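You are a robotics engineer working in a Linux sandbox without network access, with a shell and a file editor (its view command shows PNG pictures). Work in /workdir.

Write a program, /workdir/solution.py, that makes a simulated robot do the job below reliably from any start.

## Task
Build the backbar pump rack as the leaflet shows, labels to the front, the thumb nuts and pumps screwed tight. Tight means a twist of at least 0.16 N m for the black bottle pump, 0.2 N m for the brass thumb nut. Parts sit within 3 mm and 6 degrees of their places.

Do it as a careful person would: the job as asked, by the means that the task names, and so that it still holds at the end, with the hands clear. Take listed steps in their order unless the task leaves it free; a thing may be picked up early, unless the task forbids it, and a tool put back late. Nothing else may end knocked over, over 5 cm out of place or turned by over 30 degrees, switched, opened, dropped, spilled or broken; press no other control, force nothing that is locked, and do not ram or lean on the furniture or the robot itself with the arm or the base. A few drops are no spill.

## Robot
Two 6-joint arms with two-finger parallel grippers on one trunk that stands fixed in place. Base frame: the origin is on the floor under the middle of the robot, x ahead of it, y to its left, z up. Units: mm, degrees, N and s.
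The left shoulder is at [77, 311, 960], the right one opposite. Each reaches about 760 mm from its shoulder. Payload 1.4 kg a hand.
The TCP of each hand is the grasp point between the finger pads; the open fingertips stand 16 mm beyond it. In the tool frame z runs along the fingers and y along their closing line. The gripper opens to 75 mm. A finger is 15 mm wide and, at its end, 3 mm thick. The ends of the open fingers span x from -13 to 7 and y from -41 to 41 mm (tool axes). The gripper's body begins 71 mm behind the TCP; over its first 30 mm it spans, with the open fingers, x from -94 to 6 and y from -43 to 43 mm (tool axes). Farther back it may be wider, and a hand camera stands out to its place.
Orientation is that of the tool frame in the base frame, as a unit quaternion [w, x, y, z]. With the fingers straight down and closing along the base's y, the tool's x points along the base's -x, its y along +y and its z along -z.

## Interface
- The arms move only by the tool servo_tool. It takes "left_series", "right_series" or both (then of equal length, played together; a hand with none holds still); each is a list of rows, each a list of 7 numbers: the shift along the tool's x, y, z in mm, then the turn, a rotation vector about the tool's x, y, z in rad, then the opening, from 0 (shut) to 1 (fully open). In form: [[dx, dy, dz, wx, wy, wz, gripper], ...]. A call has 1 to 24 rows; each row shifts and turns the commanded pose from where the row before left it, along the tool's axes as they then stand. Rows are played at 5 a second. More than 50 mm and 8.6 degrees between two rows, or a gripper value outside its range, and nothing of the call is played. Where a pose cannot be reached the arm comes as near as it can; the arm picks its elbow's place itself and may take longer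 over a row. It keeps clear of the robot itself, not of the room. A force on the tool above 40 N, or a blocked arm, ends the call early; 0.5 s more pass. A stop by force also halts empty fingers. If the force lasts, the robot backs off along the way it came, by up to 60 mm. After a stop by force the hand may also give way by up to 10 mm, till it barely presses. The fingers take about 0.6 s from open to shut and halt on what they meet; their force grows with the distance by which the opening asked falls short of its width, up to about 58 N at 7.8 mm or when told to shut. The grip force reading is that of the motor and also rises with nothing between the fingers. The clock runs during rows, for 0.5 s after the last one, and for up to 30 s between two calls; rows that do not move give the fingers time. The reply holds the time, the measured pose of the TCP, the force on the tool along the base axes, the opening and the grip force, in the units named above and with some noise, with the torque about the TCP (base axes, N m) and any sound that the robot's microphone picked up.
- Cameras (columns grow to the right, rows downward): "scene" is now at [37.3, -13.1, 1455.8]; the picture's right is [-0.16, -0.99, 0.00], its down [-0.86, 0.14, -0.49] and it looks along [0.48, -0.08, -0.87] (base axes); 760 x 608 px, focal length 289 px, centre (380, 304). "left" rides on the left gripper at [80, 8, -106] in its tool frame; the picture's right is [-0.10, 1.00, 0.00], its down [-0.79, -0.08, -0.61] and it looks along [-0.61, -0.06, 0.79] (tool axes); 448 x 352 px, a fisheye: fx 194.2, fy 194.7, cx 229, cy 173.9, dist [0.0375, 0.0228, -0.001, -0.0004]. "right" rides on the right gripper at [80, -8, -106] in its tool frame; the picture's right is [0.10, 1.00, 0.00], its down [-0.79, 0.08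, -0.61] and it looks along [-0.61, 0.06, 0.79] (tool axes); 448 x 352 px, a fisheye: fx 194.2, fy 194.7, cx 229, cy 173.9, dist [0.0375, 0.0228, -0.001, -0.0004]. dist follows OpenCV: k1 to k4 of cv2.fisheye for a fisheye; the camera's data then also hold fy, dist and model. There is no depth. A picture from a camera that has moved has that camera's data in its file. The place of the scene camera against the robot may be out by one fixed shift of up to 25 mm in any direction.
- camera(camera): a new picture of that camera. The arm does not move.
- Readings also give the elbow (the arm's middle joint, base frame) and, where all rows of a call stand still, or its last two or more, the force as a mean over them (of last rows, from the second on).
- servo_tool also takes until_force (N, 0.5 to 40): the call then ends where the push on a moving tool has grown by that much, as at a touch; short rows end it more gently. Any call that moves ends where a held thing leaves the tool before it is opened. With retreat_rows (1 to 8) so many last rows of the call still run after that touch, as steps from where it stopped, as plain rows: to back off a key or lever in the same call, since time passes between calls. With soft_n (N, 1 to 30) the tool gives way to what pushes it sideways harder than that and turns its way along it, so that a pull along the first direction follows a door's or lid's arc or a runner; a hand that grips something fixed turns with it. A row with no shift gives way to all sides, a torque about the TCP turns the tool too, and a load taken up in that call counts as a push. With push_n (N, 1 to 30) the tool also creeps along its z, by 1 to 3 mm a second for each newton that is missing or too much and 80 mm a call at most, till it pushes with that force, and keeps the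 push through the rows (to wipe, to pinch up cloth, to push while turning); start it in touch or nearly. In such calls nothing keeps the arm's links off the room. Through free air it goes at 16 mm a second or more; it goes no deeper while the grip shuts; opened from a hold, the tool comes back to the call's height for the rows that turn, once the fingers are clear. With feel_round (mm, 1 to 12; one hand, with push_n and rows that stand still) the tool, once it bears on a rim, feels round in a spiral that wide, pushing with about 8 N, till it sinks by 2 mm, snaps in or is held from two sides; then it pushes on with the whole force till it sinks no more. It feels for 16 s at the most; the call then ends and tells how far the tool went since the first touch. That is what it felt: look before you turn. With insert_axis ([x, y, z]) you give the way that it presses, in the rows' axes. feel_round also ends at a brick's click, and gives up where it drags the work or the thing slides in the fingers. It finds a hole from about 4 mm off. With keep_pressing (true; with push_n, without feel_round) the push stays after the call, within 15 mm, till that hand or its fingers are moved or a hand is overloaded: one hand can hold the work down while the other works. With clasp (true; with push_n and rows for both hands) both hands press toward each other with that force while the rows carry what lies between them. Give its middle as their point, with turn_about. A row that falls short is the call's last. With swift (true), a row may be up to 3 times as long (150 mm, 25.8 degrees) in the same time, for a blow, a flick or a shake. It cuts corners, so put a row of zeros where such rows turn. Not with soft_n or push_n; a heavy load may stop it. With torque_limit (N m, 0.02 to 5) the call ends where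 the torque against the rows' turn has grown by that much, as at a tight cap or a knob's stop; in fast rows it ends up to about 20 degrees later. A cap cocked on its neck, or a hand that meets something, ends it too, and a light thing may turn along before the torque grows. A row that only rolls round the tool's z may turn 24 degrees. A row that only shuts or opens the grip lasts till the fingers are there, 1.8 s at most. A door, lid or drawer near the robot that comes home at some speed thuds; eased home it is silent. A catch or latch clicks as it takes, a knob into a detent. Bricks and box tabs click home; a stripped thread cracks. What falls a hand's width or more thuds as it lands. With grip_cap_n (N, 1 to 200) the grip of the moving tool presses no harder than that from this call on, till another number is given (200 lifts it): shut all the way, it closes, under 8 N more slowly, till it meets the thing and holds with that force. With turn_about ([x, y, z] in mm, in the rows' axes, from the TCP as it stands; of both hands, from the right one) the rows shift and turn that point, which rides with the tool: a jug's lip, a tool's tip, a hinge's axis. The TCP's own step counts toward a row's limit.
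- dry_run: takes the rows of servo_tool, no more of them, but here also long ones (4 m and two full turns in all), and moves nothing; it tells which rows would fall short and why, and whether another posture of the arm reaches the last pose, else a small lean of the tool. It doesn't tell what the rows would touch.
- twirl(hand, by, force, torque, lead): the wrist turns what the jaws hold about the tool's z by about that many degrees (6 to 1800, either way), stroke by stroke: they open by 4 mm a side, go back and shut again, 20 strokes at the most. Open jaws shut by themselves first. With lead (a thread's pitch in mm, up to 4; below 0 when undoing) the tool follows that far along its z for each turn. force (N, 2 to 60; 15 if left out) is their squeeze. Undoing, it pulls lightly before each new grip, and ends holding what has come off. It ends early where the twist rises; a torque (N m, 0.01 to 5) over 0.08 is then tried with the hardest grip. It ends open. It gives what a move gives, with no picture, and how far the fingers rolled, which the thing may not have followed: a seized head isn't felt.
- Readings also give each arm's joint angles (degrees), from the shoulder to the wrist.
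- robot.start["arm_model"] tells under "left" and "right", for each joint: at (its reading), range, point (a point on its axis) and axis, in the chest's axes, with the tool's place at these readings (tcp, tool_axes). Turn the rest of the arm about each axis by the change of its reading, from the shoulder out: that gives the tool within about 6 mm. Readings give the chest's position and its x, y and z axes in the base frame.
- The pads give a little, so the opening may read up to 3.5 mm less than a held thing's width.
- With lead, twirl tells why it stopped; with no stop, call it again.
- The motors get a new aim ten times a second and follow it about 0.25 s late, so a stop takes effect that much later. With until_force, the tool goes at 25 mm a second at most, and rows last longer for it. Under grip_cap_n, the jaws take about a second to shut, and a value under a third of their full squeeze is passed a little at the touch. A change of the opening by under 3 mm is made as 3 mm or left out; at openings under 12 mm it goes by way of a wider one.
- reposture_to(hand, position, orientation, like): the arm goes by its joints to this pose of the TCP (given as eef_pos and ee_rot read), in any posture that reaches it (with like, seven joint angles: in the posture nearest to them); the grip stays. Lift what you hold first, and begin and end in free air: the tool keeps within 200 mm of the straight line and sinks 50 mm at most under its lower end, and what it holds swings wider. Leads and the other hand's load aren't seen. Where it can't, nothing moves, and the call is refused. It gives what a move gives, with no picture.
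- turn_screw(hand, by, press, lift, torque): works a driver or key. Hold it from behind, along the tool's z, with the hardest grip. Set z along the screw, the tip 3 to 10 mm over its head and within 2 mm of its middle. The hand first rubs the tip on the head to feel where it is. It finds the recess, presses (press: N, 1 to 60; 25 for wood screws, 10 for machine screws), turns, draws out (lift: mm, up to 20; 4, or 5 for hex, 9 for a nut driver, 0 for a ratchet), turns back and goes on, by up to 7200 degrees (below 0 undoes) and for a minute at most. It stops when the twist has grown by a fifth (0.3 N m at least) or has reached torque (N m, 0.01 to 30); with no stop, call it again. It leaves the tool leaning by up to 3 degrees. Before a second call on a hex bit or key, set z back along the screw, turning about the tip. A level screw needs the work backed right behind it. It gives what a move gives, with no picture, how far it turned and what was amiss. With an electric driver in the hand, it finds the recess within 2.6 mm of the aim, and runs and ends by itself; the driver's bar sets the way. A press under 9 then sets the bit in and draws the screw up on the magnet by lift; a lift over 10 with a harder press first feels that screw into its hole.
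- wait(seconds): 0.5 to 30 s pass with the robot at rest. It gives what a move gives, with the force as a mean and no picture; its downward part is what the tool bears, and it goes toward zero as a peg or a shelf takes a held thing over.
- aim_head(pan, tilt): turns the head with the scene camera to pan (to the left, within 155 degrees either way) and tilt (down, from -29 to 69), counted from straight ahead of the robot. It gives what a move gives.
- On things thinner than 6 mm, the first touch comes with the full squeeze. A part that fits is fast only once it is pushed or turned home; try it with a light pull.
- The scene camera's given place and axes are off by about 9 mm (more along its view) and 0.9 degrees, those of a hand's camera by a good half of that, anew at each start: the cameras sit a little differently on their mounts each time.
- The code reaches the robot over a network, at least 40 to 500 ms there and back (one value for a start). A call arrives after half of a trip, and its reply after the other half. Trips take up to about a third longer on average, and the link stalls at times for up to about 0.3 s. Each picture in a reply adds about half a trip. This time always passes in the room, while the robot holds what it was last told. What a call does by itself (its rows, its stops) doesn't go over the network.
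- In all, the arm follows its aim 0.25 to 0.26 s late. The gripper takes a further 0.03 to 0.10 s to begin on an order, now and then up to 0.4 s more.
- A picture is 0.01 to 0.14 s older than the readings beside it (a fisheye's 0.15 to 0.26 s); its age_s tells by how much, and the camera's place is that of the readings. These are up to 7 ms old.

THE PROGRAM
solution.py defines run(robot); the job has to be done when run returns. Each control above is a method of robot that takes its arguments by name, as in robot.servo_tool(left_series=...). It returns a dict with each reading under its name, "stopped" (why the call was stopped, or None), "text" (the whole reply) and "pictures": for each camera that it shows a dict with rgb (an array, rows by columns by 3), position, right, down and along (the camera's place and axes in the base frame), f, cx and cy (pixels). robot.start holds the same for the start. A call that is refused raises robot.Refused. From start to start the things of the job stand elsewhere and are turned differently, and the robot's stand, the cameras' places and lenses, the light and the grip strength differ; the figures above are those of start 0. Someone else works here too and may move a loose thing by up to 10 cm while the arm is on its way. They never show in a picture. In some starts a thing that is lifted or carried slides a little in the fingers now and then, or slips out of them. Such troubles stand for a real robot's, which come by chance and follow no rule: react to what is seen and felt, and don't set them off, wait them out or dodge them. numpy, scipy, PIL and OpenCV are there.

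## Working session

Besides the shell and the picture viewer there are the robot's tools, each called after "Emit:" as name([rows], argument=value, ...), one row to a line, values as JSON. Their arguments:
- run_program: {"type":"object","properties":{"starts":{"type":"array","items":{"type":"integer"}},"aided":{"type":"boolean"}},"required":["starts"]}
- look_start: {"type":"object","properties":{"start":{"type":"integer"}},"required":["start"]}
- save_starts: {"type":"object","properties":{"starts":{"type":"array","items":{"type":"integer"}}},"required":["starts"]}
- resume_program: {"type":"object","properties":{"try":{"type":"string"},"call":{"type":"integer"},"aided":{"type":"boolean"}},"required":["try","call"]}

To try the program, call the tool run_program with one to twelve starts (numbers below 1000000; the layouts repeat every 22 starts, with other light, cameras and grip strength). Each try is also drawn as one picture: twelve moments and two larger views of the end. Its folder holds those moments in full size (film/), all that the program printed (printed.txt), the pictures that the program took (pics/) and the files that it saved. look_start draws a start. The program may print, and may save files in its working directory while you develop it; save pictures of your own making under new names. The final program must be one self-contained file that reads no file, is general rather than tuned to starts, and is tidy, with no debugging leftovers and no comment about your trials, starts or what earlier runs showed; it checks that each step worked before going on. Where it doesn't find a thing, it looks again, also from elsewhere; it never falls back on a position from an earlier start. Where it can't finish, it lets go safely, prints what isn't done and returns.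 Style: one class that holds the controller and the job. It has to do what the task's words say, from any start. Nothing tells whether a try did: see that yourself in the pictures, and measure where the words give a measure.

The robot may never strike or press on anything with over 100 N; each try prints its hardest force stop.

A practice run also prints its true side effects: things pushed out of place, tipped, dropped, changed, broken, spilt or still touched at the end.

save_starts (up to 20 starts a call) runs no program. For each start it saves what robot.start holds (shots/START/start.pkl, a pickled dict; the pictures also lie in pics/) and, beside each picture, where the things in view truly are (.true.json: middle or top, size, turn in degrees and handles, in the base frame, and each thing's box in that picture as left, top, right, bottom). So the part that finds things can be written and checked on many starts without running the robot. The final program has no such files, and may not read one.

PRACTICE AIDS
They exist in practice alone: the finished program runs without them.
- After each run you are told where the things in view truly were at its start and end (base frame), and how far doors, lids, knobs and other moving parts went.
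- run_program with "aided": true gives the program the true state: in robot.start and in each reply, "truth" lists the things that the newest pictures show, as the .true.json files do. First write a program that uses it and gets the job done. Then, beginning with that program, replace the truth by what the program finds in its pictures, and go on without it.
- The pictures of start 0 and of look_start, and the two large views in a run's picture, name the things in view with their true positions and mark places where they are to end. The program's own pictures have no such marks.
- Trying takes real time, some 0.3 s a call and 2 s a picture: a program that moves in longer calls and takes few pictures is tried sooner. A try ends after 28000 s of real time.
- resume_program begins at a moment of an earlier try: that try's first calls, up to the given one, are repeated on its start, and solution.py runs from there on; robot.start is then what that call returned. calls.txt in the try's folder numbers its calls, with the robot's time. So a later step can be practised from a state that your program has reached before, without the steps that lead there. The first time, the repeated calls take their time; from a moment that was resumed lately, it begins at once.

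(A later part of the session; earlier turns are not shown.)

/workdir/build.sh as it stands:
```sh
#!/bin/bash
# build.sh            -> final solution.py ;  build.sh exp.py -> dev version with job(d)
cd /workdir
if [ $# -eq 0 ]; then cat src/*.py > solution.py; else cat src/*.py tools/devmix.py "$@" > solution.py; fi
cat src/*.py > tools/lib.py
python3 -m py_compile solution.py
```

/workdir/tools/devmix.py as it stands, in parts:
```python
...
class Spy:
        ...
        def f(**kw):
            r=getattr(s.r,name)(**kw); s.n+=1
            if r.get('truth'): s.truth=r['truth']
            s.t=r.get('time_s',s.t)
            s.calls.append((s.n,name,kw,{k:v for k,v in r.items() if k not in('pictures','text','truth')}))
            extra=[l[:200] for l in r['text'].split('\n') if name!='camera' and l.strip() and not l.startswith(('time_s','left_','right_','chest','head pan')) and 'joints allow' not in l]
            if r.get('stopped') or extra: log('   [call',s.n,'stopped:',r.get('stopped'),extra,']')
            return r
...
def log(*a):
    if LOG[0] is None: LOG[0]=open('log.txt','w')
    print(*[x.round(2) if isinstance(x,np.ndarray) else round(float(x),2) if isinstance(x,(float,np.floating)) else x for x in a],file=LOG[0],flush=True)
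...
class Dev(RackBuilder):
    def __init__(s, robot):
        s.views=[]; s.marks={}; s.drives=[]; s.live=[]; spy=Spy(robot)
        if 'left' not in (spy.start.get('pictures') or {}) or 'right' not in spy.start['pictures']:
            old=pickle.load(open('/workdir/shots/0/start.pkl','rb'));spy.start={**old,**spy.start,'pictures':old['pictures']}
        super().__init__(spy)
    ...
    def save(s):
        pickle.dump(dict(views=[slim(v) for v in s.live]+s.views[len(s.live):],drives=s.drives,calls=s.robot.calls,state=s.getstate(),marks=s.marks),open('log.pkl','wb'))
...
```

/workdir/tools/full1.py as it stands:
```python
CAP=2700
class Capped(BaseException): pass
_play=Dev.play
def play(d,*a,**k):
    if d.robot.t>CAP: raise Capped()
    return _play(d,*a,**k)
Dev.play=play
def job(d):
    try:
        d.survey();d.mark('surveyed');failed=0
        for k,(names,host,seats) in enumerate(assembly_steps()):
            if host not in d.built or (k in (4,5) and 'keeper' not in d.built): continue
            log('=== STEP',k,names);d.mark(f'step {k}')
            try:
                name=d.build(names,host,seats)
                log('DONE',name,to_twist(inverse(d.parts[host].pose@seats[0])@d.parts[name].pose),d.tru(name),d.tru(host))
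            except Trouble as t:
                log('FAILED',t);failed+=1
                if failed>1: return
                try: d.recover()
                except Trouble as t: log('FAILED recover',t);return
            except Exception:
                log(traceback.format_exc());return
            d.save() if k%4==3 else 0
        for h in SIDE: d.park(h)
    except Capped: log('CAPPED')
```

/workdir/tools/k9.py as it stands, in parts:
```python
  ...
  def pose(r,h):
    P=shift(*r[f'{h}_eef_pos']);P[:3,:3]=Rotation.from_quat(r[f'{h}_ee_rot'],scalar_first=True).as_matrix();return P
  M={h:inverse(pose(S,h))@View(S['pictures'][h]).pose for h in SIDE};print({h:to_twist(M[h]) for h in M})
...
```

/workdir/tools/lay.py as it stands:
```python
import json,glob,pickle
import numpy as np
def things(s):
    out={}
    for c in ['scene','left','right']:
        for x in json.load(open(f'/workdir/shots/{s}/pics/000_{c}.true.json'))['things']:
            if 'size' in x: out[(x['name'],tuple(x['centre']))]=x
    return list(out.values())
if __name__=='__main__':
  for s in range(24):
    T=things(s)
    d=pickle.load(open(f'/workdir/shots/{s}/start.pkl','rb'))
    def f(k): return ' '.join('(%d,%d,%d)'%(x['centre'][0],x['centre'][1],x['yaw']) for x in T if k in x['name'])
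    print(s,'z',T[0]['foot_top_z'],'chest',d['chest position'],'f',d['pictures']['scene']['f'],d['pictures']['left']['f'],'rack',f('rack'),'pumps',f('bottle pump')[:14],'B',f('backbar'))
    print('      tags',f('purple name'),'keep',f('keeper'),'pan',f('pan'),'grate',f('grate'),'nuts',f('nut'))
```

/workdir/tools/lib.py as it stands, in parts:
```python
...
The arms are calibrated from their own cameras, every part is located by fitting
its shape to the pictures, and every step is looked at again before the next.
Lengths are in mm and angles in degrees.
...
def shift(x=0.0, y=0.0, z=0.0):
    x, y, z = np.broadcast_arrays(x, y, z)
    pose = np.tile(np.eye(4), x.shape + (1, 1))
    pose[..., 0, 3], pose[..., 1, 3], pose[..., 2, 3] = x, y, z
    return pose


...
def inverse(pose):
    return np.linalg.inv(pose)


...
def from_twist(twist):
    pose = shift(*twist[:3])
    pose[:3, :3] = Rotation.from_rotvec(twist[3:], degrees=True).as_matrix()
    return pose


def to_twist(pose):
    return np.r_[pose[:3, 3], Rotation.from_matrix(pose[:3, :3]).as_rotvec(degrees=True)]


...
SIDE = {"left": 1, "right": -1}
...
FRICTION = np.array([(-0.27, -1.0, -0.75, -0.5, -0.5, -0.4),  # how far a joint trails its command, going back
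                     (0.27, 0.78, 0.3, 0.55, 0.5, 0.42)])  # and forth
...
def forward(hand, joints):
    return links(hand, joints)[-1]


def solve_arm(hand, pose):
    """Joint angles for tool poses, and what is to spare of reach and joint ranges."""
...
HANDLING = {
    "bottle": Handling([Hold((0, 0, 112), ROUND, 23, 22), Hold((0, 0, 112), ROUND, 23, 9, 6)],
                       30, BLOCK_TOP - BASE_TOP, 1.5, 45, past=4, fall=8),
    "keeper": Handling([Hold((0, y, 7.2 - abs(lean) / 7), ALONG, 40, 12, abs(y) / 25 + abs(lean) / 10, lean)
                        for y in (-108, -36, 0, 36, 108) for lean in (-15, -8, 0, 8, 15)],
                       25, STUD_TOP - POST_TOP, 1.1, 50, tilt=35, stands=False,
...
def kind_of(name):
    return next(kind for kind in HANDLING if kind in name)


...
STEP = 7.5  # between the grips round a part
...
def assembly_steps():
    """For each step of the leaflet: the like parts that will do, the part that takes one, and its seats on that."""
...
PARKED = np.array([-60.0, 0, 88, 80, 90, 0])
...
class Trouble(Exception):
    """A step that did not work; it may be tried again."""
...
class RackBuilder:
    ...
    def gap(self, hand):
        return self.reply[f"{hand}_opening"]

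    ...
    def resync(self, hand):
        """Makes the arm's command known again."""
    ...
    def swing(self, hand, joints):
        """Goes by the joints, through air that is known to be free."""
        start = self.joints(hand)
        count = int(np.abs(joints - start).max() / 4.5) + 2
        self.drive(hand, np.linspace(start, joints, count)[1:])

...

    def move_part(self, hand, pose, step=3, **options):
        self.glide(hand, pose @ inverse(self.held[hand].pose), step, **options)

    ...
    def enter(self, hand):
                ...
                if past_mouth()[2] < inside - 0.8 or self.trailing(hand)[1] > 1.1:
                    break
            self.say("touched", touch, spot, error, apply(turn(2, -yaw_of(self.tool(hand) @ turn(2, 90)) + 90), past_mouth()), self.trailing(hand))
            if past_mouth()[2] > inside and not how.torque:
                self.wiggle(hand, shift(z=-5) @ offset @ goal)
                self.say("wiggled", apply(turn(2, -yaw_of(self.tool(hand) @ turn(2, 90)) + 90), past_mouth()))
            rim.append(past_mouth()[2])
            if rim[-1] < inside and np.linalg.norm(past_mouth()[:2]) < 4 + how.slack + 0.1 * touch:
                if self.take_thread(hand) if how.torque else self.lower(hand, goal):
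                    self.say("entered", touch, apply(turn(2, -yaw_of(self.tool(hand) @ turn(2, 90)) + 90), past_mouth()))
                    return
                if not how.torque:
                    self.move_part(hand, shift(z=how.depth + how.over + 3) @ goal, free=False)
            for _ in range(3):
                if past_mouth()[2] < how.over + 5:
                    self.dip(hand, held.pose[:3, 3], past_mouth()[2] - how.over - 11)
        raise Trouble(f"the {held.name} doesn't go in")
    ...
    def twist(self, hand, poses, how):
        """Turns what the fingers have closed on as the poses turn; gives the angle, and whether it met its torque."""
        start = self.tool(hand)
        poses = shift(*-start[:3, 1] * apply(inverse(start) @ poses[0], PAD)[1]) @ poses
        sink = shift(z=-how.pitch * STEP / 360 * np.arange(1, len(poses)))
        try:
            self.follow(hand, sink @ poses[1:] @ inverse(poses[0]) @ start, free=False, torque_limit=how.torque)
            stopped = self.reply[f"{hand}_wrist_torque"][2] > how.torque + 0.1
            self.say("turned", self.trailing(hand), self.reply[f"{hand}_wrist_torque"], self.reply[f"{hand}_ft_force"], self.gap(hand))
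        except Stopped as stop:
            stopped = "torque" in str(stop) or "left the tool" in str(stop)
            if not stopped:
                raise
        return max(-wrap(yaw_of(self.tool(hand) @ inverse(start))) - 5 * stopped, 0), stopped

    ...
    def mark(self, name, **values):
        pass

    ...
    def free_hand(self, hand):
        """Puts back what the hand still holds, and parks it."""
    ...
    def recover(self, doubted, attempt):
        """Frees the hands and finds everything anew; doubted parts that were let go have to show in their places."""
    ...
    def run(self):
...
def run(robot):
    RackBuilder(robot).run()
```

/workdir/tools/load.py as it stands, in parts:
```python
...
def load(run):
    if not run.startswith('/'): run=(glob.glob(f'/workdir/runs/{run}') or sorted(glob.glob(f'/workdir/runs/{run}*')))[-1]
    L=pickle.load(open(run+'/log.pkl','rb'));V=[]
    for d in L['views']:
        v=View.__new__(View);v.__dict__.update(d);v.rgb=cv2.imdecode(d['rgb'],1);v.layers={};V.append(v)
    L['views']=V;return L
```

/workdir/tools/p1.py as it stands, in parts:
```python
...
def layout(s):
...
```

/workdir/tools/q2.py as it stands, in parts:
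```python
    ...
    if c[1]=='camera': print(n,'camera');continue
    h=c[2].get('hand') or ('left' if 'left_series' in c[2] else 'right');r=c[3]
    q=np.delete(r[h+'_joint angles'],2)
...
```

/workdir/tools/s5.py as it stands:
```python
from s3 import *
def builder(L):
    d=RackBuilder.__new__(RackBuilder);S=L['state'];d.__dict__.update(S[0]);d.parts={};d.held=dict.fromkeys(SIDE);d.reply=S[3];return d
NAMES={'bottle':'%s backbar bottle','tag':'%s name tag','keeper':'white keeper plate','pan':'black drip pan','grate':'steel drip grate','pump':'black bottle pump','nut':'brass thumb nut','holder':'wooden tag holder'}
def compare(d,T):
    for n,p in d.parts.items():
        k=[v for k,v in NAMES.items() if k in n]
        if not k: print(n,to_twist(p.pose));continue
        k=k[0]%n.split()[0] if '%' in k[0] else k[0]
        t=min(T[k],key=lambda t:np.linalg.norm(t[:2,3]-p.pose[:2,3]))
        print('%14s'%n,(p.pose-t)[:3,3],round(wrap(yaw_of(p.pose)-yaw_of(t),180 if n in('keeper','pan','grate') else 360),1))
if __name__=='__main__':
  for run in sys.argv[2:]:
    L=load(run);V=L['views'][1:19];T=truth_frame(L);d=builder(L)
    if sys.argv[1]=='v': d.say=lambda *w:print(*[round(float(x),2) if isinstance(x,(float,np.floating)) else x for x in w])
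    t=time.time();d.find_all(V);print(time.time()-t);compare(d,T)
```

```bash
cd /workdir/tools && cat > mock.py <<'EOF'
"""offline smoke test: ideal arms with a friction band, vision stubbed, random faults"""
from p1 import *
import lib,traceback
START=pickle.load(open('/workdir/shots/0/start.pkl','rb'))
class Fake:
    class Refused(Exception): pass
    def __init__(s,rng):
        s.start=START;s.rng=rng;s.t=0;s.n=0
        s.q={h:np.delete(START[f'{h}_joint angles'],2).astype(float) for h in SIDE};s.aim={h:forward(h,s.q[h]) for h in SIDE};s.gap=dict.fromkeys(SIDE,75.);s.stuck=False
    def reply(s,stopped=None):
        r=dict(text='',stopped=stopped,time_s=s.t);s.n+=1
        for h in SIDE:
            P=forward(h,s.q[h]);r.update({f'{h}_eef_pos':P[:3,3],f'{h}_ee_rot':Rotation.from_matrix(P[:3,:3]).as_quat(scalar_first=True),f'{h}_opening':s.gap[h],f'{h}_joint angles':np.insert(s.q[h],2,0),f'{h}_finger_force':0,f'{h}_ft_force':np.zeros(3),f'{h}_wrist_torque':np.zeros(3)})
        return r
    def camera(s,camera): s.t+=.4;return dict(pictures=START['pictures'])
    def reposture_to(s,hand,position,orientation):
        P=shift(*position);P[:3,:3]=Rotation.from_quat(orientation,scalar_first=True).as_matrix();s.aim[hand]=P;s.t+=1;return s.reply()
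    def servo_tool(s,**k):
        h='left' if 'left_series' in k else 'right';rows=k[h+'_series'];assert 0<len(rows)<=24;d=s.d
        fn=[f.name for f in traceback.extract_stack()];s.t+=.2*len(rows)+.7
        for r in rows:
            assert np.linalg.norm(r[:3])<=50*(3 if k.get('swift') else 1) and 0<=r[6]<=1
            s.aim[h]=s.aim[h]@from_twist(np.r_[r[:3],np.degrees(r[3:6])]);c=solve_arm(h,s.aim[h])[0]
            hold='take_thread' in fn and fn[-6]=='move_part' and s.n%5
            if not hold: s.q[h]=np.clip(s.q[h],c-FRICTION[1],c-FRICTION[0])
            if r[6]>0: s.gap[h]=75*r[6]
            elif not d.held[h]: s.gap[h]=(d.tried[-1].width or HANDLING[kind_of(d.built[-1])].widths[0]) if s.rng.random()>FAULT else 0
        if 'torque_limit' in k and d.parts[d.built[-1]].to_go<20: return s.reply('stopped by torque')
        if d.held[h] and s.rng.random()<FAULT/10: s.gap[h]=0;return s.reply('held thing left the tool')
        return s.reply()
FAULT=float(sys.argv[1])
class M(RackBuilder):
    def say(s,*w):
        if w[0] in VERB: print(s.robot.n,round(s.robot.t),*[np.round(x,1) if isinstance(x,(float,np.ndarray)) else x for x in w],flush=True)
    def tru(s,n): return ''
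    def survey(s):
        d,F=layout(s.L);s.base=d.base;s.parts=d.parts
        for h in SIDE: s.swing(h,PARKED);s.resync(h)
    def find(s,name,*a,**k):
        if s.robot.rng.random()<.3: raise Trouble('nf')
    def build(s,*a): super().build(*a);print('built',s.built[-1],round(s.robot.t),s.robot.n,flush=True)
VERB=sys.argv[2].split(',')
for L in map(int,sys.argv[3:]):
    rng=np.random.default_rng(L)
    def fit(loose,parts,views,*a,**k):
        x=0.1 if rng.random()<FAULT else .8;return np.full(len(parts),x),np.full(len(parts),50),np.zeros(6)
    lib.fit=fit
    R=Fake(rng);d=R.d=M(R);d.L=L;d.run()
EOF
cd .. && ./build.sh tools/full1.py && cd tools && (timeout 550 python3 mock.py 0 TROUBLE,sweep,plan 2 18 > /tmp/m1.txt 2>&1 & timeout 550 python3 mock.py 0.06 TROUBLE 0 5 > /tmp/m2.txt 2>&1; wait); cut -c1-150 /tmp/m1.txt; cut -c1-150 /tmp/m2.txt
```

```text
4 10 plan purple bottle left [ 2.2 10.  27.1 35.5] -32.0 65.0 23.0
built purple bottle 48 22
22 48 plan orange bottle left [ 9.1 10.  64.9 76.1] 4.0 45.0 23.0
built orange bottle 96 41
41 96 plan green bottle left [ 7.3 10.  35.8 45.4] -13.5 50.0 23.0
built green bottle 140 59
59 140 plan keeper right [-1.4  8.2 24.2 35. ] 6.9 45.6 40.0
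built keeper 196 80
80 196 plan nut 1 left [ 2.9  9.  21.9 21.9] -110.5 50.0 25.5
100 243 sweep left [19.  13.2  3.4 15. ] 52.5 40.0
built nut 1 424 169
169 424 plan nut 2 right [ 7.5  8.9 71.8 77.8] -79.5 40.0 25.5
210 507 sweep right [19.  30.9  8.  10. ] 90.0 65.0
built nut 2 687 279
279 687 plan pump 1 left [ 6.   9.1 21.6 49.6] -7.5 55.0 32.0
302 750 sweep right [18.  36.3  7.   9. ] 90.0 65.0
built pump 1 865 350
350 865 plan pump 2 left [ 7.3  9.1 33.3 61.3] 0.0 50.0 32.0
372 921 sweep left [12.  45.6  3.7 11. ] 15.0 80.0
built pump 2 1048 437
437 1048 plan pump 3 left [ 7.8  8.8 27.9 77.3] 0.0 40.0 32.0
457 1098 sweep left [12.  43.7  3.7 11. ] 7.5 80.0
built pump 3 1220 519
519 1220 plan pan right [ 1.9  3.2 73.2 73.2] 15.0 40.0 2.5
built pan 1274 539
539 1274 plan grate right [ 8.1 10.  58.8 59.3] -69.0 40.0 12.4
built grate 1319 557
557 1319 plan purple tag left [ 7.7  9.9 51.7 54.5] 5.0 30.0 50.0
built purple tag 1363 575
575 1363 plan orange tag left [ 6.7 10.  37.2 40. ] 5.0 30.0 50.0
built orange tag 1404 593
593 1404 plan green tag left [ 6.7  9.9 38.2 40.7] 5.0 30.0 50.0
built green tag 1444 610
The rack is built.
4 10 plan purple bottle right [ 1.7  8.2 55.1 56.6] 24.5 75.0 23.0
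built purple bottle 50 22
22 50 plan orange bottle right [ 9.1 10.  74.8 81.6] 45.0 50.0 23.0
built orange bottle 93 40
40 93 plan green bottle right [  9.4  10.  107.7 107.7] 102.5 40.0 23.0
built green bottle 138 59
59 138 plan keeper right [ 7.   8.  62.3 77.9] 1.0 30.0 40.0
built keeper 183 78
78 183 plan nut 1 right [ 6.8  8.9 55.4 57.4] -81.5 35.0 25.5
97 228 sweep right [18.  30.8  4.3  7. ] 105.0 50.0
built nut 1 415 170
170 415 plan nut 2 right [ 6.9  8.9 53.2 58.4] 14.0 25.0 25.5
187 454 plan nut 2 right [  8.1   8.9 101.5 103.7] 82.5 45.0 25.5
205 501 sweep right [19.  66.2  0.7 11. ] 82.5 25.0
built nut 2 682 274
274 682 plan pump 1 right [ 6.2  8.  58.  84.4] 30.0 55.0 32.0
295 734 sweep right [19.  75.7  4.4 10. ] 90.0 45.0
built pump 1 835 340
340 835 plan pump 2 right [ 2.9  6.8 37.9 65.9] 22.5 60.0 32.0
360 883 sweep right [ 8.  46.1 -3.   7. ] 7.5 65.0
built pump 2 1083 484
484 1083 plan pump 3 right [-4.3  2.5 22.6 45. ] 22.5 65.0 32.0
513 1146 sweep right [ 6.  30.3 -5.   5. ] 0.0 65.0
built pump 3 1395 678
678 1395 plan pan right [ 2.1  3.3 79.9 81.7] 26.0 35.0 2.5
built pan 1440 697
697 1440 plan grate right [ 9.4 10.  83.1 91.1] -55.0 40.0 12.4
built grate 1489 716
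716 1489 plan purple tag right [  8.8   9.9  98.  102.6] -14.0 30.0 50.0
built purple tag 1529 734
734 1529 plan orange tag right [ 8.3 10.  68.6 68.6] -14.0 30.0 50.0
built orange tag 1563 751
751 1563 plan green tag right [ 8.5  9.9 78.6 81. ] -14.0 30.0 50.0
built green tag 1604 768
The rack is built.
6 16 TROUBLE the purple bottle is not where it was
built purple bottle 133 46
51 153 TROUBLE the orange bottle is not where it was
built orange bottle 276 93
113 328 TROUBLE the green bottle is not where it was
built green bottle 443 153
154 448 TROUBLE the keeper is not where it was
built keeper 572 195
built nut 1 845 322
326 862 TROUBLE the nut 2 is not where it was
built nut 2 1166 442
444 1176 TROUBLE the pump 1 is not where it was
built pump 1 1421 540
544 1435 TROUBLE the pump 2 is not where it was
571 1526 TROUBLE the pump 2 is not where it was
614 1653 TROUBLE the left arm held thing left the tool
640 1736 TROUBLE the pump 2 is not where it was
663 1813 TROUBLE the pump 2 is not where it was
688 1900 TROUBLE the pump 2 is not where it was
built pump 2 2157 799
802 2169 TROUBLE the pump 3 is not where it was
built pump 3 2520 970
975 2542 TROUBLE the pan is not where it was
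1001 2631 TROUBLE the pan is not where it was
1029 2727 TROUBLE the pan is not where it was
built pan 2846 1070
built grate 2890 1088
1090 2900 TROUBLE the purple tag is not where it was
1113 2979 TROUBLE the purple tag is not where it was
built purple tag 3095 1152
1159 3125 TROUBLE the orange tag is not where it was
1187 3222 TROUBLE the orange tag is not where it was
1210 3303 TROUBLE the orange tag is not where it was
built orange tag 3421 1250
built green tag 3468 1268
The rack is built.
8 21 TROUBLE the purple bottle is not where it was
41 123 TROUBLE the left arm held thing left the tool
built purple bottle 246 83
95 276 TROUBLE the left arm held thing left the tool
built orange bottle 392 136
141 409 TROUBLE the green bottle is not where it was
built green bottle 533 183
188 554 TROUBLE the keeper is not where it was
223 666 TROUBLE the right arm held thing left the tool
built keeper 787 264
269 805 TROUBLE the nut 1 is not where it was
built nut 1 1213 444
457 1253 TROUBLE the nut 2 is not in the fingers as it was
built nut 2 1461 546
built pump 1 1646 624
built pump 2 1839 718
built pump 3 2019 806
built pan 2073 826
built grate 2112 842
845 2124 TROUBLE the purple tag is not where it was
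870 2213 TROUBLE the purple tag is not where it was
built purple tag 2331 910
built orange tag 2380 929
931 2387 TROUBLE the green tag is not where it was
built green tag 2503 971
The rack is built.
```

```bash
cd /workdir && cat > tools/full1.py <<'EOF'
CAP=2500
class Capped(BaseException): pass
_play=Dev.play
def play(d,*a,**k):
    if d.robot.t>CAP: raise Capped()
    return _play(d,*a,**k)
Dev.play=play
def job(d,first=0):
    try:
        if not d.parts: d.survey();d.mark('surveyed')
        failed=0
        for k,(names,host,seats) in enumerate(assembly_steps()):
            if k<first or host not in d.built or (k in (4,5) and 'keeper' not in d.built): continue
            log('=== STEP',k,names);d.mark(f'step {k}')
            try:
                d.build(names,host,seats);name=d.built[-1]
                log('DONE',round(d.robot.t),name,to_twist(inverse(d.parts[host].pose@seats[0])@d.parts[name].pose),d.tru(name),d.tru(host))
            except Exception as t:
                log('FAILED',t if isinstance(t,Trouble) else traceback.format_exc());failed+=1
                if failed>1: return
                try: d.recover([],0)
                except Exception as t: log('FAILED recover',traceback.format_exc());return
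            d.save() if k%4==3 else 0
        for h in SIDE: d.free_hand(h)
        print('built',len(d.built)-1,'in',round(d.robot.t))
    except Capped: log('CAPPED');print('capped')
EOF
./build.sh tools/full1.py
```

```text
(no output)
```

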